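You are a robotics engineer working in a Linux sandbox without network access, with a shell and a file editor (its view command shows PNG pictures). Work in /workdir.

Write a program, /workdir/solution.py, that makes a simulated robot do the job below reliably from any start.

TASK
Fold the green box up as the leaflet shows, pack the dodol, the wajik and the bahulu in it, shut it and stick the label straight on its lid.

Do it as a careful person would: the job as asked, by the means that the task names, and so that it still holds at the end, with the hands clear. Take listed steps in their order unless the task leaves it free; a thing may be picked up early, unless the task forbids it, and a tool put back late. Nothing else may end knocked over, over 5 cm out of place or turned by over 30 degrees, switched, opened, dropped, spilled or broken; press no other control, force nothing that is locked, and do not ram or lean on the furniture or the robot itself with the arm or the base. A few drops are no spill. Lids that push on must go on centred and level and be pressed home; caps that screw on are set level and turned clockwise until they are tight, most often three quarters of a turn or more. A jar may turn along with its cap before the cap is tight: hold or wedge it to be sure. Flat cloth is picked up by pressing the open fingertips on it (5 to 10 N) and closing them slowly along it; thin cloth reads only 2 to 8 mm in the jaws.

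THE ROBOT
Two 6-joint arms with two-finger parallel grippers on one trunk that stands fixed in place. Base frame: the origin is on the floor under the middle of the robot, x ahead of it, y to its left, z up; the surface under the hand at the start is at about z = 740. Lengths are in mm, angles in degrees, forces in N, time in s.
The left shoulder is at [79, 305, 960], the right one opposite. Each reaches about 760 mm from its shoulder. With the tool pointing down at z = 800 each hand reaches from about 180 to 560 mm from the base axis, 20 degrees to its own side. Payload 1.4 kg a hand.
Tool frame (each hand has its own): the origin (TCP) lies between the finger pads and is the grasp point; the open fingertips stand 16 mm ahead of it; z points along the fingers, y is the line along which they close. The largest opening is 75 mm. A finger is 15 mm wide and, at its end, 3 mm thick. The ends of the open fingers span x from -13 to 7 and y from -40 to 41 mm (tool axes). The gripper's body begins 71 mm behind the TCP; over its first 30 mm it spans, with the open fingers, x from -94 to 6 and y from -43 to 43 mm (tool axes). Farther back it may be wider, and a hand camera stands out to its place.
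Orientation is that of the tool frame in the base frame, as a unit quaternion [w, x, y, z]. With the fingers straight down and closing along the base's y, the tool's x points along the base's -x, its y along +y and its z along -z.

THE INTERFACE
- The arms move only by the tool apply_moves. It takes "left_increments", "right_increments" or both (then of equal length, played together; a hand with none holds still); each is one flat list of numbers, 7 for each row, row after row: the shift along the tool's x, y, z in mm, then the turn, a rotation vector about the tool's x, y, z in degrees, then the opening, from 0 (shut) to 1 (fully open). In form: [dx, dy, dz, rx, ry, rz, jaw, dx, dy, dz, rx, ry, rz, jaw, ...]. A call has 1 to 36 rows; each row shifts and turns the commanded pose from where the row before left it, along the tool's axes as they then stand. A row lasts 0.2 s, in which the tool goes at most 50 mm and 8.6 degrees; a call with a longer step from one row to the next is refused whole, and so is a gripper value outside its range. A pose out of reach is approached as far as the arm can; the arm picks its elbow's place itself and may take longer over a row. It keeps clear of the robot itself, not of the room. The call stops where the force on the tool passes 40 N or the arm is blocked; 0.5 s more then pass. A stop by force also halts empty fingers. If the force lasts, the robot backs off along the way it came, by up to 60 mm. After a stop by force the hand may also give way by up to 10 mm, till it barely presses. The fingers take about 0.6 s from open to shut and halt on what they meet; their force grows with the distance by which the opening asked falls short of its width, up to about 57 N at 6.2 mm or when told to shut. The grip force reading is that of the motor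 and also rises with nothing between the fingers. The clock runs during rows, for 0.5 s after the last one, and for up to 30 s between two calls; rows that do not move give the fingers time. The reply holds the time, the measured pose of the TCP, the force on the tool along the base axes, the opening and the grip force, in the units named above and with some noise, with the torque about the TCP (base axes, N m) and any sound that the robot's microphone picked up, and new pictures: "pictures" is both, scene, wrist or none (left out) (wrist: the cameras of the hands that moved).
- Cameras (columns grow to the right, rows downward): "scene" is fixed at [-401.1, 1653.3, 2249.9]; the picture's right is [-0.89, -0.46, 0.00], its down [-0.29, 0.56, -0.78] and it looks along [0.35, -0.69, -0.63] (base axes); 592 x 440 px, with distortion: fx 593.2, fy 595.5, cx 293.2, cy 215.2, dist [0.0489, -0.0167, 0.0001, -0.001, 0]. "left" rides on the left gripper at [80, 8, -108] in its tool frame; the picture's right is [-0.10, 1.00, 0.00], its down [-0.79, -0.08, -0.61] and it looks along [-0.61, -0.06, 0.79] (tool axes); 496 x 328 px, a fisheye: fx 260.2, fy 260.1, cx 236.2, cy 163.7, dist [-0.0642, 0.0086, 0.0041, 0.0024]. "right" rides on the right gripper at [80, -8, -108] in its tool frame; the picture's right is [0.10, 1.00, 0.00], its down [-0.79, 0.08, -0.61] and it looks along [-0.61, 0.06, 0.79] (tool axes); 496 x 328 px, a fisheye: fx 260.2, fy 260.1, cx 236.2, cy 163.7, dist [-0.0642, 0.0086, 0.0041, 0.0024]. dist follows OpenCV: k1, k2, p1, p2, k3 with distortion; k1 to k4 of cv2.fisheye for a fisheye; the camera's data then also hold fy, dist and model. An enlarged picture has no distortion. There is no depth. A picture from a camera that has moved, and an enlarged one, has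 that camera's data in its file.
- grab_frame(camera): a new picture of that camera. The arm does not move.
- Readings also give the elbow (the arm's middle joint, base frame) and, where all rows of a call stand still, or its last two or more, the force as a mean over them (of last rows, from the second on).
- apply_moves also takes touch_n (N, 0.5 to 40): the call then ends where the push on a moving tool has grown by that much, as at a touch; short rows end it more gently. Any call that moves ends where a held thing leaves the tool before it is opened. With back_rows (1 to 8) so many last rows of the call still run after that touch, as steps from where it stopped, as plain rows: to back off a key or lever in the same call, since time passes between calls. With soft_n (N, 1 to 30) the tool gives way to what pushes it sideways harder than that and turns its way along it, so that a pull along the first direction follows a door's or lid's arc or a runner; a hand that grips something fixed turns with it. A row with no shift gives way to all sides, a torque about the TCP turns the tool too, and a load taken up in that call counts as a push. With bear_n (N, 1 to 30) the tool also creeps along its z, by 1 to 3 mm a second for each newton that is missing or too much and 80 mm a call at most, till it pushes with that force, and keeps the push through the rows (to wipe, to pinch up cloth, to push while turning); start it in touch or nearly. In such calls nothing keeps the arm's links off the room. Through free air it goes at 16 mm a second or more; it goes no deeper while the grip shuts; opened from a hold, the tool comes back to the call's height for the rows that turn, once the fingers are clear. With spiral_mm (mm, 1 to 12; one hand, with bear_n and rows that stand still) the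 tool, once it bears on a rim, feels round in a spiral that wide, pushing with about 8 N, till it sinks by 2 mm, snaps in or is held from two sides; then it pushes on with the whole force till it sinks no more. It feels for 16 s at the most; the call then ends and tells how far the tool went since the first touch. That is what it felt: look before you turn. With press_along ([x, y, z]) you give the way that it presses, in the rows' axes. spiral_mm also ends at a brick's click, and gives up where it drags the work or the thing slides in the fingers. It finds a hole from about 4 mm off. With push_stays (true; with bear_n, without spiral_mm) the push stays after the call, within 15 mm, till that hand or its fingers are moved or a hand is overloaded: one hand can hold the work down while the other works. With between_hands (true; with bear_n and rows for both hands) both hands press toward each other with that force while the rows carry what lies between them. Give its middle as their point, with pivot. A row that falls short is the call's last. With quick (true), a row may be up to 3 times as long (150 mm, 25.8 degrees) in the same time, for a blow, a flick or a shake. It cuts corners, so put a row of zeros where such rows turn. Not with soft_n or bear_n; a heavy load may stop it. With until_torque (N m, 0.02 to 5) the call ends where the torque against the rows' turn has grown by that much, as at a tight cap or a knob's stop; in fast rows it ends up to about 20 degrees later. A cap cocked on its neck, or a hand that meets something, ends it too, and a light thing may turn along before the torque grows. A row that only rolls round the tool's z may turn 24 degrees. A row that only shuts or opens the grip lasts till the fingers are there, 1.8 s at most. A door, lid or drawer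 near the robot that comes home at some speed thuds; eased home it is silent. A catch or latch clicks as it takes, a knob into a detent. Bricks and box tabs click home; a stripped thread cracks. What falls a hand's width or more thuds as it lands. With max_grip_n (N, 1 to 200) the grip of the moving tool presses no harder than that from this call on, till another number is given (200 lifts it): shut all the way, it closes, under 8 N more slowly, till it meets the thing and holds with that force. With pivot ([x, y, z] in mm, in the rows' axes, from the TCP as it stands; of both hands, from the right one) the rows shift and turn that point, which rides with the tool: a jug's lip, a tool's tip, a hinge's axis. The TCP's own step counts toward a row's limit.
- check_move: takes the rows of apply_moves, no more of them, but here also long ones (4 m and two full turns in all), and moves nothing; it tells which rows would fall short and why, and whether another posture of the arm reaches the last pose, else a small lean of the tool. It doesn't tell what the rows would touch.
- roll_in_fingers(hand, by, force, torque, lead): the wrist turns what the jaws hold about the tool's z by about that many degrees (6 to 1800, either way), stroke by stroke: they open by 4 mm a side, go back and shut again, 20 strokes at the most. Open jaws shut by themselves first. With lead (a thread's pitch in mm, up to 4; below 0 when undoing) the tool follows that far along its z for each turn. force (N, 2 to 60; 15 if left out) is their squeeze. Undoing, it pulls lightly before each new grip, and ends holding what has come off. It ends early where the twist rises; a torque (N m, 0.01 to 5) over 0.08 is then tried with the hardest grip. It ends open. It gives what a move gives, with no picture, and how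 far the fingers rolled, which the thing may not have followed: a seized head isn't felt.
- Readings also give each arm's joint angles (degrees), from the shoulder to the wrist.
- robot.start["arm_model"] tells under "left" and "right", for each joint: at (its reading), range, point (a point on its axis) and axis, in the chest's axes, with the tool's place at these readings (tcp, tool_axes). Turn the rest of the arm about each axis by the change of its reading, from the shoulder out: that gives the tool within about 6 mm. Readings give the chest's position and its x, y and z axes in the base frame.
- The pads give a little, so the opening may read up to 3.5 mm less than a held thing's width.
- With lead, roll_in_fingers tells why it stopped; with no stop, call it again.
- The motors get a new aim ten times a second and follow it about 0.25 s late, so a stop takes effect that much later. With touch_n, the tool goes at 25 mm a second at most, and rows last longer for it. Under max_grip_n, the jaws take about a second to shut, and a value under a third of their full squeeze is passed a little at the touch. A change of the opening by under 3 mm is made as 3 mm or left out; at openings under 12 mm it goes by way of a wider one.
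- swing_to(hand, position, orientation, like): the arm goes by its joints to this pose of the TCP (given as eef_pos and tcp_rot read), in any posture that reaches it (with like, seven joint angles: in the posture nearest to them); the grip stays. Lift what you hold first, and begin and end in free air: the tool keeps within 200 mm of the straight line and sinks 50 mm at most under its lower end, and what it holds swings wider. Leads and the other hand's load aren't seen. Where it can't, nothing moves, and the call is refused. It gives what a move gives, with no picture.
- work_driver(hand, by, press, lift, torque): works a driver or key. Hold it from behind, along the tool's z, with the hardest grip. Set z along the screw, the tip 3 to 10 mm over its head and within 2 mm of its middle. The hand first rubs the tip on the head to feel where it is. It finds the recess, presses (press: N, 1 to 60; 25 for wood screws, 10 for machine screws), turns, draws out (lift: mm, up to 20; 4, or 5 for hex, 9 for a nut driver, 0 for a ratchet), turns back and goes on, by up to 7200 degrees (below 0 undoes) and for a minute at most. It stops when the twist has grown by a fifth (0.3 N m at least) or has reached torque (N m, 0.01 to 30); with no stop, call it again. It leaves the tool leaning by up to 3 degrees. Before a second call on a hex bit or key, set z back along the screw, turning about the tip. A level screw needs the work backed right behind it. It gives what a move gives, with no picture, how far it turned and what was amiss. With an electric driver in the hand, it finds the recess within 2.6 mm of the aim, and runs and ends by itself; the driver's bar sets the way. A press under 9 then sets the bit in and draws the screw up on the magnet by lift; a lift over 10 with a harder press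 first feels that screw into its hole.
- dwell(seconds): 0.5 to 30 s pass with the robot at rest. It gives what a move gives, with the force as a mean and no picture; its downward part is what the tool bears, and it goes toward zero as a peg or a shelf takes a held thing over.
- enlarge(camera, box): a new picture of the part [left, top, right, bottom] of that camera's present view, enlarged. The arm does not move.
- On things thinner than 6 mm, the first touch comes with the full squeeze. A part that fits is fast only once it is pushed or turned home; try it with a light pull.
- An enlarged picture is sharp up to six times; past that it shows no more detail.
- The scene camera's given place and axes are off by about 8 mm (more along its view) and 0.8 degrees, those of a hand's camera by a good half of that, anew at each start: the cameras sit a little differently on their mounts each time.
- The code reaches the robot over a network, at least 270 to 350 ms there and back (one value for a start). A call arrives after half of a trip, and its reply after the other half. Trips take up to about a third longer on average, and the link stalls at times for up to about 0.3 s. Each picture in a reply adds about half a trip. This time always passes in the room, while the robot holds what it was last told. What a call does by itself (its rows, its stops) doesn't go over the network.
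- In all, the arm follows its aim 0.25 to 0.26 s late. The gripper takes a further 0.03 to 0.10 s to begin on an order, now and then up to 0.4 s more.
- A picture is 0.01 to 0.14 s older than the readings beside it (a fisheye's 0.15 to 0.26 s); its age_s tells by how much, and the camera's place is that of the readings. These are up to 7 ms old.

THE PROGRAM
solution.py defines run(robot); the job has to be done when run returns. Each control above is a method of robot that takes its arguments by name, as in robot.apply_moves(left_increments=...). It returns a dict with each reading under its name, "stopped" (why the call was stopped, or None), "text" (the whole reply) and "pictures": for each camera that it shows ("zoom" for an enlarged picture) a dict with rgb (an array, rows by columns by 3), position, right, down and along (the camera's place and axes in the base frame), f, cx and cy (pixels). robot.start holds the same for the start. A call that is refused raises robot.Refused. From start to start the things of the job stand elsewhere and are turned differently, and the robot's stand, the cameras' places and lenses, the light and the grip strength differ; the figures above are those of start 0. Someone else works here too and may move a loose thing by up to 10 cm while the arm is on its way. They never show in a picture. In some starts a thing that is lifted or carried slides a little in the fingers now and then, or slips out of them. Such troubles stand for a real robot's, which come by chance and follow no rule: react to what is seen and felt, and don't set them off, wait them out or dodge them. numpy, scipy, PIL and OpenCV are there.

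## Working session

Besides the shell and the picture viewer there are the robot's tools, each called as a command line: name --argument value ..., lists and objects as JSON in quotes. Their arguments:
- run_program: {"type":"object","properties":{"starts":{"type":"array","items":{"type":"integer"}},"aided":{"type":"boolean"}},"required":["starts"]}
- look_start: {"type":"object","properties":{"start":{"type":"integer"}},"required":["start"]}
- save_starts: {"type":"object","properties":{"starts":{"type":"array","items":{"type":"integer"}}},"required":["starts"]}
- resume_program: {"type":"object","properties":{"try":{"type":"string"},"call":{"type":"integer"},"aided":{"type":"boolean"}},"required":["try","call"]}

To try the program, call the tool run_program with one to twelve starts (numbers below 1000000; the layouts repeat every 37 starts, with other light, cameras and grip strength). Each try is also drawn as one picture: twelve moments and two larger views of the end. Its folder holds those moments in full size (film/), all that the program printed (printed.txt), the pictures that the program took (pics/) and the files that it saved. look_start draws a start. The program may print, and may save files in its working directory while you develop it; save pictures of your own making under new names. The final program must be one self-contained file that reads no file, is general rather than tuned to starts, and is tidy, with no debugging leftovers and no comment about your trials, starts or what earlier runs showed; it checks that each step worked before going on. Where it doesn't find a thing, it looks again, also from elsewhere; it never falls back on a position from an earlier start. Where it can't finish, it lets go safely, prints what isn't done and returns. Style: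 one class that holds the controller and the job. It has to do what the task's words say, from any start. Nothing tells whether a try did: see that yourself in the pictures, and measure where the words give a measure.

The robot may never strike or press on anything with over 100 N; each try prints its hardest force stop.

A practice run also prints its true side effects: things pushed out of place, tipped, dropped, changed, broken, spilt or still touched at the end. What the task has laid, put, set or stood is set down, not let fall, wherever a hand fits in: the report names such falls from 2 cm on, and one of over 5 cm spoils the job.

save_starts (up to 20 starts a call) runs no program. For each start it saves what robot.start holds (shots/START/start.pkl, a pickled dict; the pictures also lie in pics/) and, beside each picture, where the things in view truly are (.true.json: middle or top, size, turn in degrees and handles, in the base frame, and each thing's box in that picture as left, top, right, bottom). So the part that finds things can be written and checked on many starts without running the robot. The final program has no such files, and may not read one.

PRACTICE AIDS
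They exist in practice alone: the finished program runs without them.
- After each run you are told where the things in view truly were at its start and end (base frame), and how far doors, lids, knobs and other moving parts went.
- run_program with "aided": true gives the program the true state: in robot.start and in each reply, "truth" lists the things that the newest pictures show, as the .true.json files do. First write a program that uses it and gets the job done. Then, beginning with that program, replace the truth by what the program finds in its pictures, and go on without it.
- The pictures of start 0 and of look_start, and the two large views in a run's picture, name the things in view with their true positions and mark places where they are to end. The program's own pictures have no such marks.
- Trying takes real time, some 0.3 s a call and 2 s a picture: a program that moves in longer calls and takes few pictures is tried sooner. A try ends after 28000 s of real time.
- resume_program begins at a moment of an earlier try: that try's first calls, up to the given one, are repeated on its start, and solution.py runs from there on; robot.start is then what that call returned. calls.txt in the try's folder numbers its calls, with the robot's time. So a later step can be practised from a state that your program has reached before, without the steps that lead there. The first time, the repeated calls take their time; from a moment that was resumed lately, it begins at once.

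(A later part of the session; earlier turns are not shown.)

```bash
cd /workdir; python3 - <<'E'
from ed import edit
edit('./ex/x2.py', ("('roll', 'raise', 'shut', 'lid', 'back')", "('roll', 'raise', 'shut', 'lift', 'bend', 'push')"),
 ("'^(roll|raise|lid back|back wall|peel|lay|shut|push .* ear).*:(over|down|squeeze|leave|on|pinch|off|tuck|home|lift)'", "'^(roll|raise|lift|bend|peel|lay|shut|push).*:(over|down|squeeze|leave|on|pinch|off|tuck|home|lift)'"))
E
./mk.sh x2
(timeout 200 python3 feas.py 'pre7' 'p.bend_step("left wing",154)' 'p.bend_step("left wing",146)' 'p.bend_step("right wing",154)'  > v/a.txt 2>&1 &
timeout 200 python3 feas.py 'pre8' 'p.bend_step("tuck",105)' 'p.bend_step("tuck",92)' 'p.bend_step("tuck",82)' > v/b.txt 2>&1; wait); cat v/a.txt v/b.txt;  timeout 200 python3 feas.py 'pre9' 'p.shut_step(0)' 'p.shut_step(-5)'
```

```text
bend left wing to 154 free variants {'left': 0, 'right': 0} of 16 best gap -3 holders 
   x    y  -180 -150 -120  -90  -60  -30    0   30   60   90  120  150
 300    0     .    .    .    .    .    .    .    .    .    .    .    .
 300  120     .    .    .    .    .    .    .    .    .    .    .    .
 380    0     .    .    .    .    .    .    .    .    .    .    .    .
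 380  120     .    .    .    .    .    .    .    .    .    .    .    .
 460    0     .    .    .    .    .    .    .    .    .    .    .    .
 460  120     .    .    .    .    .    .    .    .    .    .    .    .
cpu 0
bend left wing to 146 free variants {'left': 1, 'right': 1} of 16 best gap 11 holders 
   x    y  -180 -150 -120  -90  -60  -30    0   30   60   90  120  150
 300    0     .    .    .    .    .    .    .    .    .    .    .    .
 300  120     .    .    .    .    .    .    .    .    .    .    .    .
 380    0     .    .    .    .    .    .    .    .    .    .    .    .
 380  120     .    .    .    .    .    .    .    .    .    .    .    .
 460    0     .    .    .    .    .    .    .    .    .    .    .    .
 460  120     .    .    .    .    .    .    .    .    .    .    .    .
cpu 0
bend right wing to 154 free variants {'left': 0, 'right': 0} of 16 best gap -3 holders 
   x    y  -180 -150 -120  -90  -60  -30    0   30   60   90  120  150
 300    0     .    .    .    .    .    .    .    .    .    .    .    .
 300  120     .    .    .    .    .    .    .    .    .    .    .    .
 380    0     .    .    .    .    .    .    .    .    .    .    .    .
 380  120     .    .    .    .    .    .    .    .    .    .    .    .
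 460    0     .    .    .    .    .    .    .    .    .    .    .    .
 460  120     .    .    .    .    .    .    .    .    .    .    .    .
cpu 0
bend tuck to 105 free variants {'left': 24, 'right': 24} of 42 best gap 20 holders 
   x    y  -180 -150 -120  -90  -60  -30    0   30   60   90  120  150
 300    0     .    .    .    .    .    .    .    .    .    .    .    .
 300  120     .    .    .    .    .    .    .    .    .    .    .    .
 380    0     .    .    .    .    .    .    .    .    .    .    .    .
 380  120     .    .    .    .    .    .    .    .    .    .    .    .
 460    0     .    .    .    .    .    .    .    .    .    .    .    .
 460  120     .    .    .    .    .    .    .    .    .    .    .    .
cpu 1
bend tuck to 92 free variants {'left': 26, 'right': 26} of 42 best gap 27 holders 
   x    y  -180 -150 -120  -90  -60  -30    0   30   60   90  120  150
 300    0     .    .    .    .    .    .    .    .    .    .    .    .
 300  120     .    .    .    .    .    .    . r-27 r-33    .    .    .
 380    0     .    . r-14    . l-14    .    . r-27    .    .    . l-27
 380  120     .    .    .    .    . r-18 r-27 r-33 r-33    .    .    .
 460    0  l-27 r-33 r-33 l-27 l-33 l-33 r-27 r-33 r-31    . l-31 l-33
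 460  120  l-27 r-33 r-33 r-32    . l-28 r-31 r-33 r-33    .    . l-28
cpu 1
bend tuck to 82 free variants {'left': 29, 'right': 29} of 42 best gap 28 holders 
   x    y  -180 -150 -120  -90  -60  -30    0   30   60   90  120  150
 300    0  l-33 l-32 r-25 r-22 l-25 r-32 r-33 r-33 r-33    . l-33 l-33
 300  120  l-32 l-30    . l-26 l-32 r-33 r-33 r-33 r-33 r-26 l-25 l-33
 380    0  l-33 l-33 l-33 l-33 l-33 l-33 r-33 r-33 r-33    . l-33 l-33
 380  120  l-33 l-33 r-33 l-33 l-33 l-33 r-33 r-33 r-33    . l-25 l-33
 460    0  l-33 l-33 l-33 l-33 l-33 l-33 r-33 r-33 r-32    . l-32 l-33
 460  120  l-33 l-33 l-33 l-33 l-33 l-33 r-33 r-33 r-33    .    . l-33
cpu 2
shut the lid free variants {'left': 40, 'right': 40} of 50 best gap 26 holders 
   x    y  -180 -150 -120  -90  -60  -30    0   30   60   90  120  150
 300    0  r-26 r-22 r-11    . l-11 l-22 l-26 l-27 l-29 l-29 l-29 r-27
 300  120  l-26 l-17 l-13    . l-19 l-26 l-28 l-29 l-28 l-29 l-29 l-29
 380    0  r-28 r-26 r-26 l-17 l-26 l-26 l-28 l-27 r-26 l-28 l-26 r-27
 380  120  l-27 l-23 r-20 l-24 l-27 l-29 l-29 l-29 l-28 l-29 l-29 l-29
 460    0  r-25 r-26 r-17    . l-17 l-26 l-24 r-23 r-26    . l-26 l-23
 460  120  l-26    .    .    . l-23 l-26 l-27 l-26    . l-29 l-28 l-26
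cpu 2
shut the lid free variants {'left': 40, 'right': 40} of 50 best gap 26 holders 
   x    y  -180 -150 -120  -90  -60  -30    0   30   60   90  120  150
 300    0  r-27 r-21 r-14    . l-14 l-21 l-27 l-31 l-30 l-27 r-30 r-31
 300  120  l-25    .    .    . l-21 l-24 l-29 l-31 l-31 l-30 l-27 l-27
 380    0  r-27 r-26 r-24    . l-24 l-26 l-27 l-30 l-30 l-27 r-30 r-30
 380  120  l-24 r-22 r-16 l-17 l-24 l-27 l-27 l-30 l-31 l-30 l-27 l-27
 460    0  r-24 r-24    .    .    . l-24 l-24 r-21 r-24 l-21 l-24 l-21
 460  120  l-24    .    .    . l-18 l-24 l-27 l-27 l-30 l-27 l-27 l-24
cpu 2
```

```bash
cd /workdir; sed -n 1,75p src/15_room.py; grep -n "def expand" -A62 src/10_arm.py
```

```text
    # ---------------------------------------------------------------- clearance

    def build_gripper(self):
        """Balls (x, y, z, radius) that fill the shut fingers and the rest of the left hand."""
        finger, rim = [], []
        for depth in (2, 7, 13, 20, 28, 37, 47, 58, 70):
            r = np.interp(depth, (0, 28, 66), (1.5, 3.6, 11.5))
            back = -6.5 - 0.85 * depth + r
            row = np.linspace(back, 6.5 - r, 2 + int((6 - back) / max(2 * r, 11)))
            finger += [(x, r, -depth, r) for x in row]
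            rim += [depth in (2, 37, 70) and x in (row[0], row[-1]) for x in row]
        palm = [(x, y, -96, 14) for x in (-80, -56, -32, -8) for y in (-30, -10, 10, 30)]
        rest = [(-44, 0, z, 31) for z in (-136, -161, -186)] + [(x, 5, -142, 7) for x in (0, 20, 40, 60)] + [(86, 8, -135, 16)]
        self.fingers = np.vstack([finger, np.array(finger) * (1, -1, 1, 1)])
        self.hand = np.vstack([self.fingers, palm, rest])
        self.radii = np.r_[self.hand[:, 3], 31, 29, 35, 35, [32] * 6]
        self.rim = np.flatnonzero(rim * 2 + [abs(ball[1]) > 20 for ball in palm] + [True] * (len(rest) + 9) + [False])

    def hand_balls(self, h, goal, jaw):
        """Centres of the balls that fill a hand."""
        opening = np.sign(self.hand[:, 1]) * (np.arange(len(self.hand)) < len(self.fingers))
        return carry(goal, self.hand[:, :3] * (1, SIDE[h], 1)
                     + Y * (opening * SIDE[h] * np.asarray(jaw)[..., None] / 2)[..., None])

    def balls(self, h, q, jaw):
        """Centres of the balls that fill an arm, in its own reckoning."""
        tool, points, axes = self.chain(self.arms[h], q)
        wrist = carry(tool, (-44, 0, -183))
        out = unit(points[..., 4, :] - wrist)
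        more = [wrist + out * 45, wrist + out * 68] + [points[..., 3, :] + axes[..., 3, :] * d for d in (12, -12)]
        more += [points[..., 3, :] + (points[..., 2, :] - points[..., 3, :]) * t for t in np.linspace(0.2, 1, 5)]
        more.append(points[..., 1, :])
        return np.concatenate([self.hand_balls(h, tool, jaw), np.stack(more, -2)], -2)

    def true_balls(self, h, q, jaw):
        a = self.arms[h]
        return carry(self.base(a, a.learnt), self.balls(h, q + a.learnt[:6] + a.learnt[18:] * self.torques(a, q), jaw))

    def body(self, h, q, jaw, push=0):
        """An arm's balls as the robot reckons them from its orders, and as they truly are."""
        return np.stack([self.balls(h, q + push * (SOFTNESS + GIVE), jaw), self.true_balls(h, q, jaw)], -3)

    def stance(self, h):
        a = self.arms[h]
        return self.body(h, a.q, a.jaw, a.push)

    def slabs(self, angles=None, place=np.eye(4)):
        """The panels that stand off the table and the sweets in the box, as slabs (pose, low corner, high corner)."""
        return {**{name: (place @ fold, np.r_[panel.outline.min(0), 0] + 18 * Y * ("wing" in name),
                           np.r_[panel.outline.max(0), 2 * HALF_CARD])
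                   for (name, panel), fold in zip(self.panels.items(), self.folded(angles).values())
                   if (panel.outline @ fold[2, :2]).max() + fold[2, 3] > 8},
                **{name: block(place @ spot, SWEET) for name, spot in self.packed.items()}}

    def box_slabs(self):
        return self.slabs(place=self.box) if self.box_places else {}

    def gap(self, centres, slabs, touch=()):
        """What balls have to spare from slabs. The fingers may come nearer, and may touch some."""
        is_finger = np.arange(centres.shape[-2]) < len(self.fingers)
        spare, gaps = self.radii[:len(is_finger)] + np.where(is_finger, 2, 7), np.full(centres.shape[:-2], 99.0)
        for name, (place, low, high) in slabs.items():
            first = len(self.fingers) if name in touch else 0
            distance = box_distance(carry(inv(place), centres[..., first:, :]), low, high)
            gaps = np.minimum(gaps, (distance - spare[first:]).min(-1))
        return gaps

    def room(self, body, touch=()):
        """What an arm has to spare from the robot's trunk and mast, its own shoulder, the table and the things that stand about."""
        true, count = body[..., 1, :, :], len(self.fingers)
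        trunk = (box_distance(body[..., self.rim, :], *PLATE) - self.radii[self.rim]).min(-1) - (25, 8)
        above = true[..., 2] - self.radii - TABLE
        table = np.minimum(above[..., count:].min(-1) - 7, np.where(above[..., :count].min(-1) < -4, -9, 99))
        hand, (elbow, shoulder) = self.rim[:-9], np.moveaxis(body[..., 0, -2:, None, :], -3, 0)
135:    def expand(self, h, ways, step):
136-        """Rows (pose, effort, jaw) that lead the hand through the waypoints. An effort is force, at and twist."""
137-        a = self.arms[h]
138-        goal, effort, jaw, rows = a.goal, a.effort, a.jaw, []
139-        for way in ways if isinstance(ways, list) else [ways]:
140-            way = way if isinstance(way, dict) else to(way)
141-            end = goal if way["goal"] is None else way["goal"]
142-            end_effort = np.r_[way.get("force", effort[:3]), way.get("at", effort[3:6]),
143-                               way.get("twist", 0 if "force" in way else effort[6])]
144-            turn, line = six(inv(goal) @ end)[:3], end[:3, 3] - goal[:3, 3]
145-            if abs(way.get("jaw", jaw) - jaw) >= 3 or way.get("jaw") in (0, OPEN):
146-                jaw = way["jaw"]
147-            landing = -line[2] / 6 * (end[2, 3] - abs(end[2, 1]) * jaw / 2 < TABLE + 12)
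148-            n = max(way.get("rows", 1), int(np.ceil(max(norm(line) / way.get("step", step), norm(turn) / 7.5, landing) - 1e-6)))
149-            for t in np.arange(1, n + 1) / n:
150-                rows.append((pose(goal[:3, :3] @ spin(turn, t), goal[:3, 3] + line * t), effort + (end_effort - effort) * t, jaw))
151-            goal, effort = end, end_effort
152-        return rows
153-
154-    def move(self, plans, step=30, **options):
155-        """Leads one hand or both through their waypoints, allowing for friction and for the soft joints."""
156-        plans = {h: self.expand(h, ways, step) for h, ways in plans.items()}
157-        solved = {}
158-        for h, rows in plans.items():
159-            a = self.arms[h]
160-            goals, efforts, _ = map(np.array, zip(*rows))
161-            q, spare = self.motor_angles(h, goals)
162-            if spare.min() < -1.5:
163-                raise Snag(f"the {h} hand can't reach there")
164-            tips, _, axes = self.chain(a, q)
165-            pushes = self.torques(a, q, efforts[:, :3], efforts[:, 3:6]) + axes[..., 2] * efforts[:, 6:] / 1000
166-            lag = norm((self.chain(a, q + pushes * (SOFTNESS + GIVE))[0] - tips)[:, :3, 3])
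167-            solved[h] = q, pushes * LONGEST_LAG / np.maximum(lag, LONGEST_LAG)[:, None]
168-        orders = {}
169-        for h, (q, pushes) in solved.items():
170-            a, orders[h] = self.arms[h], []
171-            for angles, a.push, (a.goal, a.effort, a.jaw) in zip(q, pushes, plans[h]):
172-                a.q, a.sense = angles, np.clip(a.sense + (angles - a.q) / 0.25, -1, 1)
173-                orders[h].append(self.order(a))
174-        self.send(orders, **options)
175-
176-    @staticmethod
177-    def order(a):
178-        """The joint angles and the opening that an arm has to be told."""
179-        return a.q + DEAD_BAND * a.sense + a.push * (SOFTNESS + GIVE), 0 if a.load else a.jaw
180-
181-    def settle(self, *hands, times=2, within=1.0):
182-        """Nudges the joints that friction has left off their aim."""
183-        for _ in range(times):
184-            orders = {}
185-            for h in hands:
186-                a = self.arms[h]
187-                if norm(a.goal[:3, 3] - self.where(h)[:3, 3]) < within:
188-                    continue
189-                off = a.q - self.joints(h)
190-                further = np.where(off * a.sense > 0, a.sense + off / DEAD_BAND, np.sign(off))
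191-                a.sense = np.where(abs(off) > (0.08, 0.08, 0.08, 0.2, 0.2, 0.3), further, a.sense)
192-                orders[h] = [self.order(a)]
193-            if orders:
194-                self.send(orders)
195-
196-    def send(self, orders, **options):
197-        """Plays rows of joint angles and openings. A flap that shifts in the fingers halts a call, which is then taken up again."""
```

```bash
cd /workdir; cat > /tmp/e3.py <<'E'
from ed import edit
edit('50_pack.py',
 (("    def bend_step(", "    def shut_step("), '''    def wing_step(self, side, peak):
        """From the side, one finger sweeps a wing round and squeezes it toward the upright lid, which the other backs."""
        name, radius = side + " wing", 44
        panel, rest, lid = self.panels[name], self.angles[name], self.folded()["lid"]
        slant, flip = choices((40, 30, 50, 20), (1, -1))
        turns = aimed(-panel.way * cos(slant[:, None]) - Y * sin(slant[:, None]), Y * flip[:, None])
        after = self.set_by(rest, peak, FLAP_TIME)

        def at(a, share=1.0, clear=0, back=0, **more):
            frame = self.folded({name: a})[name]
            jaw = radius * sin(max(a, 90)) + 3 + (peak - max(a, 90)) / 10 * (a < peak)
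            tip = np.c_[6.3 * flip, np.sign(turns[:, 2, 1]) * (jaw / 2 + 2.7 * max(cos(a), 0)), 0 * flip]
            point = carry(frame, (panel.hinge + radius * panel.way) * X + 178 * Y - clear * Z)
            force = frame[:3, 2] * (1, a < 100, 1) * share * self.moment(name, a if share == 1 else peak) / radius
            return to(placed(lid[:3, :3] @ turns, point, tip) @ shift(0, 0, -back), jaw=jaw, at=tip, force=force, angles={name: a}, **more)

        angles = [a for a in (0, 15, 30, 45, 60, 75, 90, 105, 120, 134) if rest < a < peak - 6]
        step = self.step(
            "bend " + name, self.push, abs(slant - 40) / 5, (name, "lid"), True, above=[at(rest, 0, 15, 65)],
            over=[at(rest, 0, 15)] + [at(a, rows=1 + (a > 100)) for a in (rest, *angles, peak)],
            leave=[at(118, 0.5, rows=2), at(after, 0), at(after - 6, 0, 8), at(after - 6, 0, 8, 60)])
        step.holds, step.after, step.disturbs = dict(over=FLAP_TIME), {name: after}, ["lid"]
        return step

    def tuck_step(self, peak):
        """A hand pinches the tuck of the upright lid and bends it, while it presses the box down through the lid."""
        rest = self.angles["tuck"]
        ways, grip, costs = self.pinch_ways("tuck", FLAPS["tuck"][1], (0, 20, -20, 38, -38, 54, -54), rest, 28, True)
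        after = self.set_by(rest, peak, FLAP_TIME)

        def at(a):
            angles = {"tuck": a, "lid": self.angles["lid"] + 3}
            frames = self.folded(angles)
            force = Y * self.moment("tuck", a) * (a > after) / 105 - PINCH_PRESS * Z
            return to(frames["tuck"] @ grip, jaw=0, angles=angles, force=force,
                      at=carry(inv(frames["tuck"] @ grip), carry(frames["lid"], self.panels["lid"].hinge)))

        loose = min(after + 12, peak)
        step = self.step(
            f"bend tuck to {peak}", self.fold, costs, ("tuck",), above=ways[:1], pinch=ways[1:],
            over=[at(a) for a in np.linspace(rest, peak, 2 + int((peak - rest) / 14))],
            back=[at(a) for a in np.linspace(peak, loose, 4)[1:]], leave=self.letting_go("tuck", grip, at(loose)["angles"]))
        step.seconds, step.after, step.disturbs = FLAP_TIME, {"tuck": after}, ["lid"]
        return step

'''),
 ('''            steps = [(rank, self.bend_step(side + " wing", peak)) for side in HANDS if a[side + " wing"] < 81
                     for rank, peak in ((0, 154), (1, 146))]
            steps = steps or [(rank, self.bend_step("tuck", peak)) for rank, peak in ((0, 105), (1, 92), (2, 82)) if a["tuck"] < 43]
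''', '''            steps = [(0, self.wing_step(side, 148)) for side in HANDS if a[side + " wing"] < 81]
            steps = steps or [(rank, self.tuck_step(peak)) for rank, peak in ((0, 92), (1, 82)) if a["tuck"] < 43]
'''))
E
PYTHONPATH=. python3 /tmp/e3.py; ./mk.sh x2; timeout 200 python3 feas.py 'pre7' 'p.wing_step("left",148)' 'p.wing_step("right",148)'
```

```text
bend left wing free variants {'left': 4, 'right': 4} of 8 best gap 27 holders 300
   x    y  -180 -150 -120  -90  -60  -30    0   30   60   90  120  150
 300    0     .    .    . l-59    .    .    .    .    .    . r-73    .
 300  120     .    .    . l-60    .    .    .    .    .    . r-76    .
 380    0     .    .    . l-64    .    .    .    .    . r-70 r-65    .
 380  120     .    .    .    .    .    .    .    .    .    . r-76    .
 460    0     .    .    .    .    .    .    .    .    . r-75    .    .
 460  120     .    .    .    .    .    .    .    .    .    .    .    .
cpu 2
bend right wing free variants {'left': 4, 'right': 4} of 8 best gap 27 holders 311
   x    y  -180 -150 -120  -90  -60  -30    0   30   60   90  120  150
 300    0     .    .    . r-59    .    .    .    . l-73    .    .    .
 300  120     .    .    .    .    .    .    .    .    .    .    .    .
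 380    0     .    .    . r-64    .    .    .    . l-65 l-70    .    .
 380  120     .    .    .    .    .    .    .    .    . l-70    .    .
 460    0     .    .    .    .    .    .    .    .    . l-75    .    .
 460  120     .    -    .    .    .    .    .    .    . l-64    .    .
cpu 2
```

```bash
cd /workdir; cat > /tmp/e3.py <<'E'
from ed import edit
edit('50_pack.py',
 ("def wing_step(self, side, peak):", "def wing_step(self, side, peak, yaw):"),
 ("slant, flip = choices((40, 30, 50, 20), (1, -1))", "slant, flip = choices((40, 30, 48, 55, 20), (1, -1))"),
 ("turns = aimed(-panel.way * cos(slant[:, None]) - Y * sin(slant[:, None]), Y * flip[:, None])",
  "turns = spin(panel.axis, -yaw) @ aimed(-panel.way * cos(slant[:, None]) - Y * sin(slant[:, None]), Y * flip[:, None])"),
 ("jaw = radius * sin(max(a, 90)) + 3 + (peak - max(a, 90)) / 10 * (a < peak)",
  "wide = max(a, 90)\n            jaw = radius * max(sin(wide) / cos(yaw), sin(wide + yaw)) + 3 + (peak - wide) / 10"),
 ('"bend " + name, self.push,', 'f"bend {name} at {yaw}", self.push,'),
 ("[(0, self.wing_step(side, 148)) for side in HANDS if a[side + \" wing\"] < 81]", "[(abs(yaw) / 10, self.wing_step(side, 148, yaw)) for side in HANDS if a[side + \" wing\"] < 81 for yaw in (0, 18, -18)]"))
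E
PYTHONPATH=. python3 /tmp/e3.py; ./mk.sh x2; cat > /tmp/f.py <<'E'
import sys; sys.argv=['x']
exec(open('/workdir/feas.py').read().split("if __name__ == '__main__'")[0])
p = load(9); p.obstacles = {}; state(p, pre7)
for yaw in (0,18,-18):
    s=p.wing_step('left',148,yaw); P(s.goals[0,-5,:3,2], [round(w['jaw']) for w in s.phases['over']]); fmap(p, s, yaws=range(-135,-44,10), ys=(-80,0,80))
E
timeout 200 python3 /tmp/f.py
```

```text
[ 1. -0. -1.] [53, 53, 53, 53, 53, 53, 53, 53, 50, 44, 36, 26]
bend left wing at 0 free variants {'left': 5, 'right': 5} of 10 best gap 27 holders 300
   x    y  -135 -125 -115 -105  -95  -85  -75  -65  -55  -45
 300  -80     .    .    . l-58    .    .    .    .    .    .
 300    0     .    .    . l-66 l-63    .    .    .    .    .
 300   80     .    .    . l-56 l-62 l-63 l-63    .    .    .
 380  -80     .    .    .    . l-57    .    .    .    .    .
 380    0     .    .    .    . l-64 l-60    .    .    .    .
 380   80     .    .    .    .    . l-64 l-65    .    .    .
 460  -80     .    .    .    .    .    .    .    .    .    .
 460    0     .    .    .    .    . l-63    .    .    .    .
 460   80     .    .    .    .    .    . l-65    .    .    .
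cpu 2
[ 1. -0. -1.] [55, 55, 55, 55, 55, 55, 55, 55, 52, 46, 38, 28]
bend left wing at 18 free variants {'left': 6, 'right': 6} of 10 best gap 26 holders 300
   x    y  -135 -125 -115 -105  -95  -85  -75  -65  -55  -45
 300  -80     .    .    .    . l-66 l-67 l-66 l-62    .    .
 300    0     .    .    .    . l-56 l-65 l-67 l-58    .    .
 300   80     .    .    .    .    . l-59 l-64 l-67 l-71    .
 380  -80     .    .    .    .    . l-74 l-66 l-66 l-65    .
 380    0     .    .    .    .    . l-58 l-73 l-66 l-66    .
 380   80     .    .    .    .    .    . l-64 l-74 l-71 l-58
 460  -80     .    .    .    .    .    . l-70 l-66 l-66 l-54
 460    0     .    .    .    .    .    . l-68 l-69 l-54 l-54
 460   80     .    .    .    .    .    .    . l-64 l-59 l-54
cpu 3
[ 1.  0. -1.] [55, 55, 55, 55, 55, 55, 55, 55, 52, 49, 44, 37]
bend left wing at -18 free variants {'left': 7, 'right': 7} of 10 best gap 25 holders 300
   x    y  -135 -125 -115 -105  -95  -85  -75  -65  -55  -45
 300  -80     . l-70 l-60 l-50 l-58 l-59    .    .    .    .
 300    0     . l-67 l-72 l-59 l-54 l-54    .    .    .    .
 300   80     .    . l-69 l-71 l-62 l-54    .    .    .    .
 380  -80     .    . l-59 l-55 l-58 l-65 l-66 l-63    .    .
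 380    0     .    .    . l-66 l-55 l-58 l-63 l-59    .    .
 380   80     .    .    . l-72 l-68 l-55 l-58 l-60    .    .
 460  -80     .    .    . l-51 l-58 l-67 l-67 l-67 l-66 l-53
 460    0     .    .    .    . l-54 l-58 l-67 l-66 l-53 l-48
 460   80     .    .    .    . l-62 l-55 l-60 l-55 l-53    .
cpu 4
```

```bash
cd /workdir; T=280 ./dr.sh "[2,5,13,17]" dodol -
```

```text
2 [ 368. -205.  -57.] edge 241 | 12 steps 1 slides 436s cpu 17 |  putdodol putwajik makeroom putbahulu bendrwat0 bendlwat-18 bendtto92 >355,-70,-69 shutlid laylabel presslabelon done
5 [461.  50. 141.] edge 162 | 15 steps 3 slides 501s cpu 24 |  putdodol putwajik makeroom putbahulu putbahulu bendlwat0 bendrwat0 bendtto82 >357,56,-75 >366,65,-82 >376,80,-58 shutlid laylabel presslabelon done
13 [419.  20. 156.] edge 260 | 14 steps 2 slides 519s cpu 16 |  >439,-18,-92 putdodol putwajik putwajik makeroom putbahulu bendrwat0 bendlwat-18 bendtto92 >441,-22,-55 shutlid laylabel presslabelon done
17 [524.  63.  72.] edge 250 | 13 steps 1 slides 472s cpu 17 |  putdodol putwajik makeroom putbahulu putbahulu bendlwat0 bendrwat-18 bendtto92 >432,44,-68 shutlid laylabel presslabelon done
```

```bash
cd /workdir/sim; cat > s1.py <<'E'
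"""s1.py state place stage tries"""
from tr import *
state, place, stage, n = eval(sys.argv[1]), eval(sys.argv[2]), sys.argv[3], int(sys.argv[4])
p, r = fresh(9, state, place, int(os.environ.get('SEED', 0)))
for i, k in enumerate(prog.SWEETS) if stage == 'shut_lid' else ():
    a = r.m.jnt_qposadr[r.m.body(k).jntadr[0]]; P = inv(p.offset) @ p.box @ planar((i - 1) * 54, 3, 0, 12.3); r.d.qpos[a:a + 3] = P[:3, 3] / 1e3; r.d.qpos[a + 3:a + 7] = Rotation.from_matrix(P[:3, :3]).as_quat()[[3, 0, 1, 2]]; p.note(k, p.box @ planar((i - 1) * 54, 3, 0, 0))
for i in range(n):
    try:
        if getattr(p, stage)(): break
    except Exception: print(traceback.format_exc()[-300:])
    print(os.environ.get('TAG'), p.robot.n, {prog.short(k): (round(p.angles[k]), round(p.now(k))) for k in list(p.panels)[1:] if abs(p.now(k) - state.get(k.replace('left ', '').replace('right ', '').replace(' ', '_'), 0)) > 3})
keep(r)
E
(TAG=a timeout 500 python3 s1.py pre7 "(380,0,-88)" shut_lid 6 > ../v/a.txt 2>&1 & TAG=b MU=0.6 timeout 500 python3 s1.py "dict(pre7,tuck=-15,lid=5)" "(400,30,-75)" shut_lid 6 > ../v/b.txt 2>&1; wait); cat ../v/a.txt ../v/b.txt; bash lg.sh a 40
```

```text
a 69 {'lid': (14, 14), 'lw': (7, 8)}
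a 80 {'lid': (13, 15), 'lw': (7, 8), 'rw': (86, 85)}
a 91 {'lid': (16, 15), 'lw': (88, 85), 'rw': (86, 85)}
/workdir/sim/out/run_start9_a/prog.py", line 2289, in shut_lid
    self.advance(steps)
    ~~~~~~~~~~~~^^^^^^^
  File "/workdir/sim/out/run_start9_a/prog.py", line 1934, in advance
    raise Snag("no step can be done with the box where it is")
prog.Snag: no step can be done with the box where it is

a 91 {'lid': (16, 15), 'lw': (88, 85), 'rw': (86, 85)}
/workdir/sim/out/run_start9_a/prog.py", line 2289, in shut_lid
    self.advance(steps)
    ~~~~~~~~~~~~^^^^^^^
  File "/workdir/sim/out/run_start9_a/prog.py", line 1934, in advance
    raise Snag("no step can be done with the box where it is")
prog.Snag: no step can be done with the box where it is

a 91 {'lid': (16, 15), 'lw': (88, 85), 'rw': (86, 85)}
/workdir/sim/out/run_start9_a/prog.py", line 2289, in shut_lid
    self.advance(steps)
    ~~~~~~~~~~~~^^^^^^^
  File "/workdir/sim/out/run_start9_a/prog.py", line 1934, in advance
    raise Snag("no step can be done with the box where it is")
prog.Snag: no step can be done with the box where it is

a 91 {'lid': (16, 15), 'lw': (88, 85), 'rw': (86, 85)}
b 57 {'lid': (17, 21), 'lw': (3, 4)}
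b 67 {'lid': (15, 17), 'lw': (3, 4), 'rw': (86, 86)}
b 77 {'lid': (13, 17), 'lw': (85, 86), 'rw': (86, 86)}
b 84 {'lid': (16, 17), 'lw': (85, 86), 'rw': (86, 86)}
b 93 {'lid': (22, 24), 'tuck': (35, 37), 'lw': (85, 86), 'rw': (87, 86)}
/workdir/sim/out/run_start9_b/prog.py", line 2289, in shut_lid
    self.advance(steps)
    ~~~~~~~~~~~~^^^^^^^
  File "/workdir/sim/out/run_start9_b/prog.py", line 1934, in advance
    raise Snag("no step can be done with the box where it is")
prog.Snag: no step can be done with the box where it is

b 93 {'lid': (22, 24), 'tuck': (35, 37), 'lw': (85, 86), 'rw': (87, 86)}
   SOUND sound click, click
=== bend left wing at 0 by left t=99.0 cost -64 along [ 7.7 -0.4 -6.4] box [381.6  -1.8 -87.5] 
[48] over t=115.0 | l tip[-53.3  49.2 123.5] err[1.5 1.1 2.4] F[-2.1 -8.3  3.4] w26.3 | r tip[132.2 -49.   23.8] err[ 31.  -35.  -40.7] F[ 1.8 -0.9  2.8] w70.0 B371,-14,741,-85,0 llw=11.8 l=20.9 tf=28.5
[51] leave t=133.0 | l tip[-153.4   46.   160.6] err[ 0.6 -0.3  1.1] F[ 2.  -1.8 -4.5] w52.8 | r tip[132.2 -49.1  23.7] err[ 31.1 -35.1 -40.9] F[ 0.7 -0.5  2.1] w70.0 B369,-13,741,-84,0 llw=7.5 l=14.6 tf=28.4
   INSPECT False {'lid': (-1, 14), 'left wing': (39, 8)}
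=== bend right wing at 0 by right t=193.4 cost -63 along [-7.7  1.2 -6.3] box [378.9  -1.5 -83.4] 
[75] over t=218.8 | r tip[ 56.8  38.3 121.5] err[1.9 1.7 2.8] F[ 2.3 -8.1  2.7] w26.5 | l tip[-98.1 -17.8  66.1] err[-1.8 -1.5  0.7] F[-0.1 -2.  21.6] w0 B377,-11,744,-83,2 llw=7.5 lwt=92.4 l=13.8 rlw=142.3 tf=
[78] leave t=236.8 | r tip[154.2  25.9 155.7] err[0.1 0.2 0.1] F[-2.3 -0.4 -4.1] w52.8 | l tip[-87.8 -14.3  64.4] err[ 8.5  2.  -1.1] F[ 1.1 -0.2 18.3] w0 B380,-10,741,-83,0 liw=82.9 llw=7.5 lwt=97.1 l=14.7 rlw
=== bend left wing at 18 by left t=238.6 cost -63 along [ 7.3 -1.  -6.8] box [384.8   2.5 -83.6] 
[86] over t=259.8 | l tip[-54.1  36.  119.7] err[-3.5  1.   0.4] F[-4.9 -9.   3.7] w27.6 | r tip[103.  -20.4  64.7] err[ 1.8 -3.8  0.2] F[ 2.  -0.6 21.7] w0 B381,-8,741,-83,0 llw=143.2 l=11.5 rlw=85.2 tf=28.4
[89] leave t=277.8 | l tip[-143.1   37.4  159. ] err[ 0.1 -0.2  0.2] F[ 1.6 -1.1 -4.4] w55.1 | r tip[101.6 -17.   65. ] err[ 0.4 -0.4  0.4] F[ 0.8 -0.8 21.1] w0 B386,-8,741,-84,0 llw=85.1 l=15.1 rlw=85.2 tf=28.
```

```bash
cd /workdir; cat > /tmp/f.py <<'E'
import sys; sys.argv=['x']
exec(open('/workdir/feas.py').read().split("if __name__ == '__main__'")[0])
p = load(9); p.obstacles = {}; state(p, dict(pre6b, right_outer=90, right_top=90, right_inner=90))
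for s in (p.raise_step('left',120),):
    fmap(p, s, yaws=range(-135,-44,15), ys=(-60,60))
    s.holders.gaps['left'][s.holders.goals[:,1,2,3]>40]=-1; fmap(p, s, yaws=range(-135,-44,15), ys=(-60,60))
state(p, dict(left_outer=50))
for s in (p.roll_step('left',48),):
    fmap(p, s, yaws=range(-135,-44,15), ys=(-60,60))
    s.holders.gaps['left'][s.holders.goals[:,1,2,3]>40]=-1; fmap(p, s, yaws=range(-135,-44,15), ys=(-60,60))
E
timeout 200 python3 /tmp/f.py
```

```text
raise left free variants {'left': 8, 'right': 8} of 42 best gap 19 holders 322
   x    y  -135 -120 -105  -90  -75  -60  -45
 300  -60     -    -    -    .    .    .    .
 300   60     -    -    .    .    .    .    .
 380  -60     -    -    -    -    -    .    .
 380   60     -    -    -    -    .    .    .
 460  -60     -    -    -    -    -    -    -
 460   60     -    -    -    -    -    -    -
cpu 5
raise left free variants {'left': 8, 'right': 8} of 42 best gap 19 holders 322
   x    y  -135 -120 -105  -90  -75  -60  -45
 300  -60     -    -    -    .    .    .    .
 300   60     -    -    .    .    .    .    .
 380  -60     -    -    -    -    -    .    .
 380   60     -    -    -    -    .    .    .
 460  -60     -    -    -    -    -    -    -
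 460   60     -    -    -    -    -    -    -
cpu 3
roll left free variants {'left': 8, 'right': 8} of 84 best gap 15 holders 301
   x    y  -135 -120 -105  -90  -75  -60  -45
 300  -60  l-43 l-50    .    .    .    .    .
 300   60  l-40 l-49    .    .    .    .    .
 380  -60  l-62 l-64 l-58 l-58 l-40    -    .
 380   60  l-61 l-61 l-64 l-61 l-41    .    .
 460  -60     . l-65 l-64    - l-58 l-54 l-52
 460   60  l-56 l-61 l-65 l-59 l-57    - l-50
cpu 5
roll left free variants {'left': 8, 'right': 8} of 84 best gap 15 holders 301
   x    y  -135 -120 -105  -90  -75  -60  -45
 300  -60     -    -    .    .    .    .    .
 300   60     -    -    .    .    .    .    .
 380  -60     -    -    -    -    -    -    .
 380   60     -    -    -    -    -    .    .
 460  -60     .    -    -    -    -    -    -
 460   60     -    -    -    -    -    -    -
cpu 3
```

```bash
cd /workdir; cat > /tmp/e3.py <<'E'
from ed import edit
edit('30_plan.py',
 ('''            spots = [(x, y, 2 * HALF_CARD) for x in (-152, -120, -80, -45, -15, 15, 45, 80, 120, 152) for y in (-38, -14, 14, 38)]
            spots += [(-SIDE[h] * 95, y, WALL + 2 * HALF_CARD) for h in HANDS for y in (-14, 6)
                      if self.flap_angle(h + " inner") > 165 and h + " outer" not in step.touch]
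            spots = step.spots or spots
''', '''            spots = step.spots or [(x, y, 2 * HALF_CARD) for x in (-152, -120, -80, -45, -15, 15, 45, 80, 120, 152) for y in (-38, -14, 14, 38)]
'''),
 ('''            good = np.where(on_top, span[:, 0] < 1, ((places[:, :2] - span > (-left, -47)) & (places[:, :2] + span < (right, 47))).all(1))
''', '''            good = ((places[:, :2] - span > (-left, -47)) & (places[:, :2] + span < (right, 47))).all(1)
'''),
 ('''        """Presses the box to the table with the other hand."""''', '''        """Presses the box to the table with the other hand, which may pinch a panel for that."""'''),
 ('''        above, goal = self.box @ holder.step.goals[holder.index]
        self.travel(holder.hand, above, holder.step.jaws[holder.index, 0])
        self.move({holder.hand: [shift(0, 0, 7) @ goal, to(goal, force=-3 * Z, at=holder.step.at[holder.index, 1], rows=2),
                                 to(force=-job.step.hold * Z, rows=2)]}, 15)
''', '''        holder.above, goal = self.box @ holder.step.goals[holder.index, :2]
        self.travel(holder.hand, holder.above, holder.step.jaws[holder.index, 0])
        ways = ([goal, to(jaw=0, rows=4)] if holder.step.touch else
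                [shift(0, 0, 7) @ goal, to(goal, force=-3 * Z, at=holder.step.at[holder.index, 1], rows=2)])
        self.move({holder.hand: ways + [to(force=-job.step.hold * Z, rows=2)]}, 15, max_grip_n=200)
'''),
 ('''            h = job.holder.hand
            self.move({h: [to(force=0 * Z, rows=2), shift(0, 0, 40) @ self.arms[h].goal]})
''', '''            holder = job.holder
            self.move({holder.hand: [to(force=0 * Z, rows=2), to(jaw=holder.step.jaws[holder.index, 0], rows=2), holder.above]}, 20)
'''),
 ("shift(0, 0, 35) @ goals", "shift(0, 0, 40) @ goals"),
 ("self.apart(job.body[step.held_from:, None], job.holder.body)", "self.apart(job.body[step.held_from:, None], job.holder.body[:2])"))
edit('40_fold.py',
 ("    def wall_handle(self, side):\n", "    def wall_handle(self, side, press=PINCH_PRESS):\n"),
 ("pinch=[to(goals), to(jaw=0, rows=3), to(force=-PINCH_PRESS * Z, rows=2)],", "pinch=[to(goals, force=-press * Z * (press > PINCH_PRESS)), to(jaw=0, rows=3), to(force=-press * Z, rows=2)],"),
 ("    def side_wall(self, side):\n", '''    def steadied(self, step, side):
        """Has the other hand hold the box by the far side wall during a step, if that wall stands."""
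        if self.flap_angle(OTHER[side] + " inner") > 165:
            step.holders, step.hold = self.wall_handle(OTHER[side], PINCH_HOLD), PINCH_HOLD
        return step

    def side_wall(self, side):
'''),
 ('''        step.holds, step.after = dict(over=4), {outer: rest}
        return step''', '''        step.holds, step.after = dict(over=4), {outer: rest}
        return self.steadied(step, side)'''),
 ('''for a, top in ((57, 12), (75, 30))]
        return step''', '''for a, top in ((57, 12), (75, 30))]
        return self.steadied(step, side)'''))
edit('01_const.py', ("HOLD, LEVER_PRESS, PINCH_PRESS, SWEET_GRIP, TWIST = 15.0, 19.0,", "HOLD, PINCH_HOLD, LEVER_PRESS, PINCH_PRESS, SWEET_GRIP, TWIST = 15.0, 7.0, 19.0,"))
edit('50_pack.py', ('''        step.holds, step.after, step.disturbs = dict(over=FLAP_TIME), {name: after}, ["lid"]
''', '''        step.holds, step.after, step.disturbs = dict(over=FLAP_TIME), {name: after}, ["lid", "tuck"]
        ways, _, costs = self.pinch_ways("tuck", SIDE[side] * np.array([10, 35, 58]), (0, 14, -14, 28, -28, 42, -42), self.angles["tuck"], 38, True)
        step.holders, step.hold = self.step("hold", None, costs, ("tuck",), above=ways[:1], on=[dict(ways[1], force=-PINCH_HOLD * Z)]), PINCH_HOLD
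'''))
E
PYTHONPATH=. python3 /tmp/e3.py; ./mk.sh x2; cat > /tmp/f.py <<'E'
import sys; sys.argv=['x']
exec(open('/workdir/feas.py').read().split("if __name__ == '__main__'")[0])
p = load(9); p.obstacles = {}; state(p, dict(pre6b, inner=48,right_outer=90, right_top=90, right_inner=90))
for s in (p.raise_step('left',120),p.raise_step('left',100)):
    fmap(p, s, yaws=range(-135,-44,15), ys=(-60,60))
state(p, dict(left_outer=50))
for s in (p.roll_step('left',48),):
    fmap(p, s, yaws=range(-135,-44,15), ys=(-60,60))
for t in (-15,28):
  state(p,dict(pre7,tuck=t))
  for yaw in (0,-18):
    s=p.wing_step('left',148,yaw); fmap(p, s, yaws=range(-135,-44,15), ys=(-60,60))
E
timeout 200 python3 /tmp/f.py
```

```text
raise left free variants {'left': 8, 'right': 8} of 42 best gap 17 holders 30
   x    y  -135 -120 -105  -90  -75  -60  -45
 300  -60     -    -    -    .    .    .    .
 300   60     -    -    .    .    .    .    .
 380  -60     -    -    -    -    -    .    .
 380   60     -    -    -    -    .    .    .
 460  -60     -    -    -    -    -    -    -
 460   60     -    -    -    -    -    -    -
cpu 2
raise left free variants {'left': 14, 'right': 14} of 42 best gap 19 holders 30
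   x    y  -135 -120 -105  -90  -75  -60  -45
 300  -60     -    -    -    .    .    .    .
 300   60     -    -    .    .    .    .    .
 380  -60     -    -    - l-48 l-54 l-57    .
 380   60     -    - l-51    -    .    .    .
 460  -60     -    - l-58 l-58 l-58 l-60 l-56
 460   60     - l-58 l-61 l-58 l-58 l-58 l-59
cpu 2
roll left free variants {'left': 8, 'right': 8} of 84 best gap 15 holders 30
   x    y  -135 -120 -105  -90  -75  -60  -45
 300  -60     -    -    .    .    .    .    .
 300   60     -    -    .    .    .    .    .
 380  -60  l-50    - l-51 l-63 l-51    -    .
 380   60  l-53 l-47 l-56 l-63 l-47    .    .
 460  -60  l-54 l-63 l-63 l-63 l-63 l-63 l-59
 460   60     - l-63 l-63 l-63 l-63 l-60 l-60
cpu 2
bend left wing at 0 free variants {'left': 5, 'right': 5} of 10 best gap 27 holders 42
   x    y  -135 -120 -105  -90  -75  -60  -45
 300  -60     .    . l-61    .    .    .    .
 300   60     .    . l-51 l-59    .    .    .
 380  -60     .    .    .    .    .    .    .
 380   60     .    .    .    -    -    .    .
 460  -60     .    .    .    -    .    .    .
 460   60     .    .    .    .    -    .    .
cpu 0
bend left wing at -18 free variants {'left': 6, 'right': 6} of 10 best gap 25 holders 42
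   x    y  -135 -120 -105  -90  -75  -60  -45
 300  -60     . l-59 l-51 l-44    .    .    .
 300   60     . l-57 l-62 l-48    .    .    .
 380  -60     .    . l-49    -    -    .    .
 380   60     .    . l-59    -    -    .    .
 460  -60     .    .    .    -    -    -    .
 460   60     .    .    .    -    -    -    .
cpu 1
bend left wing at 0 free variants {'left': 5, 'right': 5} of 10 best gap 27 holders 42
   x    y  -135 -120 -105  -90  -75  -60  -45
 300  -60     .    . l-73    .    .    .    .
 300   60     .    . l-60 l-73    .    .    .
 380  -60     .    .    .    .    .    .    .
 380   60     .    .    . l-72 l-65    .    .
 460  -60     .    .    . l-65    .    .    .
 460   60     .    .    .    . l-66    .    .
cpu 0
bend left wing at -18 free variants {'left': 7, 'right': 7} of 10 best gap 25 holders 42
   x    y  -135 -120 -105  -90  -75  -60  -45
 300  -60     . l-70 l-64 l-63    .    .    .
 300   60     . l-65 l-73 l-63    .    .    .
 380  -60     .    . l-64 l-64 l-63 l-55    .
 380   60     .    . l-70 l-64 l-63    .    .
 460  -60     .    .    . l-64 l-64 l-63 l-60
 460   60     .    .    . l-61 l-64 l-63    .
cpu 1
```

```bash
cd /workdir/sim; sed -i 's/pre4 = dict(pre3, back=63, tuck=28)/pre4 = dict(pre3, back=63, tuck=21)/' tr.py; (TAG=a timeout 550 python3 s1.py pre7 "(380,0,-88)" shut_lid 6 > ../v/a.txt 2>&1 & TAG=b MU=0.6 timeout 550 python3 s1.py "dict(pre7,tuck=12,lid=5)" "(400,30,-75)" shut_lid 6 > ../v/b.txt 2>&1; wait); cat ../v/a.txt ../v/b.txt; bash lg.sh a 40
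```

```text
a 54 {'lw': (91, 85)}
a 66 {'lid': (-5, -5), 'lw': (91, 85), 'rw': (86, 85)}
a 80 {'lid': (-10, -10), 'tuck': (58, 58), 'lw': (89, 85), 'rw': (83, 85)}
a 88 {'lid': (-10, -10), 'tuck': (57, 58), 'lw': (87, 85), 'rw': (83, 85)}
a 108 {'lid': (40, 40), 'tuck': (-25, -25), 'lw': (88, 88), 'rw': (88, 88)}
a 122 {'lid': (54, 52), 'tuck': (-24, -24), 'lw': (88, 88), 'rw': (88, 88)}
b 60 {'lid': (14, 14), 'tuck': (3, 0), 'lw': (77, 81)}
b 71 {'lid': (20, 20), 'tuck': (3, -4), 'lw': (77, 81), 'rw': (86, 87)}
b 83 {'lid': (32, 32), 'tuck': (-14, -14), 'lw': (88, 87), 'rw': (87, 87)}
/workdir/sim/out/run_start9_b/prog.py", line 2295, in shut_lid
    self.advance(steps)
    ~~~~~~~~~~~~^^^^^^^
  File "/workdir/sim/out/run_start9_b/prog.py", line 1938, in advance
    raise Snag("no step can be done with the box where it is")
prog.Snag: no step can be done with the box where it is

b 83 {'lid': (32, 32), 'tuck': (-14, -14), 'lw': (88, 87), 'rw': (87, 87)}
/workdir/sim/out/run_start9_b/prog.py", line 2295, in shut_lid
    self.advance(steps)
    ~~~~~~~~~~~~^^^^^^^
  File "/workdir/sim/out/run_start9_b/prog.py", line 1938, in advance
    raise Snag("no step can be done with the box where it is")
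prog.Snag: no step can be done with the box where it is

b 83 {'lid': (32, 32), 'tuck': (-14, -14), 'lw': (88, 87), 'rw': (87, 87)}
/workdir/sim/out/run_start9_b/prog.py", line 2295, in shut_lid
    self.advance(steps)
    ~~~~~~~~~~~~^^^^^^^
  File "/workdir/sim/out/run_start9_b/prog.py", line 1938, in advance
    raise Snag("no step can be done with the box where it is")
prog.Snag: no step can be done with the box where it is

b 83 {'lid': (32, 32), 'tuck': (-14, -14), 'lw': (88, 87), 'rw': (87, 87)}
   SOUND sound click, click
=== bend left wing at 0 by left t=99.1 cost -69 along [ 7.7 -0.4 -6.4] box [381.6  -1.9 -87.5] 
[48] over t=116.5 | l tip[-59.9  53.3 118.3] err[-5.2  4.3 -3.1] F[-3.9 -7.5  3. ] w26.7 | r tip[ 58.7  63.3 187.3] err[ 0.7  6.2 -0.8] F[ 1.7 -0.3  9.4] w2.2 B375,-12,742,-87,0 llw=145.2 l=-6.0 tf=26.7
[52] leave t=135.5 | l tip[-153.4   47.4  160.7] err[ 0.4 -0.2  0.7] F[ 2.1 -1.5 -5.1] w52.8 | r tip[ 66.1  63.9 186.9] err[ 8.1  6.8 -1.3] F[0.6 0.8 8.8] w2.8 B374,-20,741,-87,0 llw=85.2 l=-9.4 tf=29.4
=== bend right wing at 0 by right t=137.9 cost -72 along [-7.7 -0.5 -6.4] box [379.6  -7.9 -87.3] 
[60] over t=165.3 | r tip[ 61.   53.5 119.9] err[ 6.   5.2 -1.7] F[ 4.3 -8.   2.7] w26.5 | l tip[-58.5  64.4 187.5] err[-0.5  6.9 -0.7] F[-0.7  0.3  8.6] w2.8 B373,-19,741,-87,0 llw=85.2 l=-8.6 rlw=144.1 tf=27.
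[64] leave t=184.3 | r tip[154.5  47.7 160.2] err[0.4 0.2 0.1] F[-1.5 -0.7 -4.2] w52.8 | l tip[-61.3  65.3 185.1] err[-3.3  7.8 -3.1] F[-0.7  1.4  8.7] w2.8 B367,-13,741,-87,0 llw=85.2 l=-12.0 rlw=85.3 tf=31.0
=== bend tuck to 82 by left t=186.7 cost -24 along [ 0.   2.6 -9.7] box [372.8  -3.1 -87.9] 
[69] pinch t=192.7 | l tip[-54.4  62.8 198.2] err[-5.7  3.1 -1.9] F[-1.3  0.6  2.5] w2.7 B335,-5,743,-87,1 llw=85.2 l=-22.7 rlw=85.3 tf=41.6
[70] over t=195.7 | l tip[-63.5  36.1 170.1] err[-9.  -1.2 -6.6] F[-0.6  0.2  7.7] w2.7 B333,3,744,-86,2 bw=85.9 llw=85.2 l=-23.8 rlw=85.3 tf=105.9
[73] back t=212.9 | l tip[-57.2  41.7 184.8] err[-2.8  0.2 -2.3] F[ 0.1 -0.6 -1.4] w2.7 B349,-8,741,-86,0 llw=85.2 l=-17.6 rlw=85.3 tf=74.6
[74] leave t=215.2 | l tip[-54.7  -4.  217.6] err[-0.3 -0.2 -0.7] F[-0.2  2.1 -5.6] w34.0 B349,-8,741,-86,0 llw=85.2 l=-10.5 rlw=85.3 tf=58.2
=== slide by front by right t=230.5 cost -33 along [  0.   0. -10.] box [353.8   6.8 -87.1] to [375.   24.5 -39.1]
[83] pinch t=242.1 | r tip[-46.8 -53.7  34.9] err[-1.8  0.4  0.2] F[ 4.8 -5.2  4.9] w2.8 B350,-5,741,-86,0 llw=85.2 l=-10.3 rlw=85.3 tf=58.2
[85] leave t=248.0 | r tip[-43.5 -53.1  90.8] err[1.5 1.  0.9] F[-0.  -0.9 -3.4] w34.0 B373,11,741,-38,0 llw=85.2 l=-10.3 rlw=85.3 tf=58.2
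=== shut the lid by left t=253.2 cost -30 along [ 2.4  0.  -9.7] box [378.5  20.6 -38.9] 
[92] near t=264.8 | l tip[  2.8  57.3 212.1] err[ 0.5 -2.9 -0.5] F[12.2  1.3  4.4] w75.0 B373,11,741,-38,0 llw=85.2 l=-10.3 rlw=85.3 tf=58.2
[94] over t=268.6 | l tip[  4.5  69.6 151.3] err[ 2.1 30.8 10.2] F[-0.3  2.1  9.8] w75.1 B373,11,741,-39,0 llw=85.2 l=-29.1 rlw=85.3 tf=56.5
[95] tuck t=271.2 | l tip[  7.9  46.8 150.8] err[ 5.5  8.2 12. ] F[-5.6 -0.1  5.6] w10.2 B373,11,741,-38,0 llw=85.2 l=4.4 rlw=85.3 tf=5.4
   SIM t=272.6 call 97: left palm touches tuck 0.9
   SIM t=281.8 call 99: left palm touches tuck 3.9
[99] down t=284.7 | l tip[  5.1 -10.6 108. ] err[ 2.7  1.4 12.1] F[-3.2 -0.4  8.3] w22.2 B370,13,741,-38,0 l=52.6 tf=-37.5
[100] home t=288.3 | l tip[  4.6 -50.9  79.7] err[ 2.2 15.5  5.8] F[ 1.4  2.3 20.4] w75.1 B370,13,741,-38,0 l=77.7 tf=-28.9
[101] leave t=290.5 | l tip[  3.3 -62.2 134.5] err[1.  4.  0.5] F[-1.8  1.3 -3.8] w75.0 B370,13,741,-38,0 l=51.1 tf=-15.4
   INSPECT True {'lid': (26, 40), 'tuck': (57, -25)}
=== shut the lid by left t=305.0 cost -30 along [ 2.4  0.  -9.7] box [390.4  32.4 -29. ] 
[112] near t=316.0 | l tip[  5.6  14.9 202.9] err[-0.2 -2.4 -0.6] F[12.3 -2.1  3.9] w75.0 B386,21,741,-29,0 l=41.9 tf=-23.9
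[114] over t=320.4 | l tip[  3.8   7.5 115.7] err[-2.3 11.8 -1.7] F[ 1.2 -1.1  4.8] w75.0 B386,21,741,-29,0 l=62.3 tf=-23.7
[115] tuck t=323.0 | l tip[  6.1   5.7 118.1] err[ 0.1 -2.6 -0.6] F[11.3 -2.4  1.6] w18.8 B386,21,741,-29,0 l=51.7 tf=-23.8
[119] down t=335.7 | l tip[  6.4 -10.6  94.5] err[0.3 1.1 1.6] F[-11.2   5.4   0.8] w22.0 B386,21,741,-29,0 l=73.6 tf=-23.6
[120] home t=339.3 | l tip[  6.4 -41.5  90.1] err[ 0.2 24.4 19.6] F[-12.6   9.   23.6] w75.0 B385,20,758,-29,18 l=77.8
[121] leave t=341.5 | l tip[  7.4 -62.4 131.1] err[1.4 3.6 0.6] F[-1.1  1.9 -3.6] w75.0 B386,21,741,-29,0 l=52.0 tf=-23.5
```

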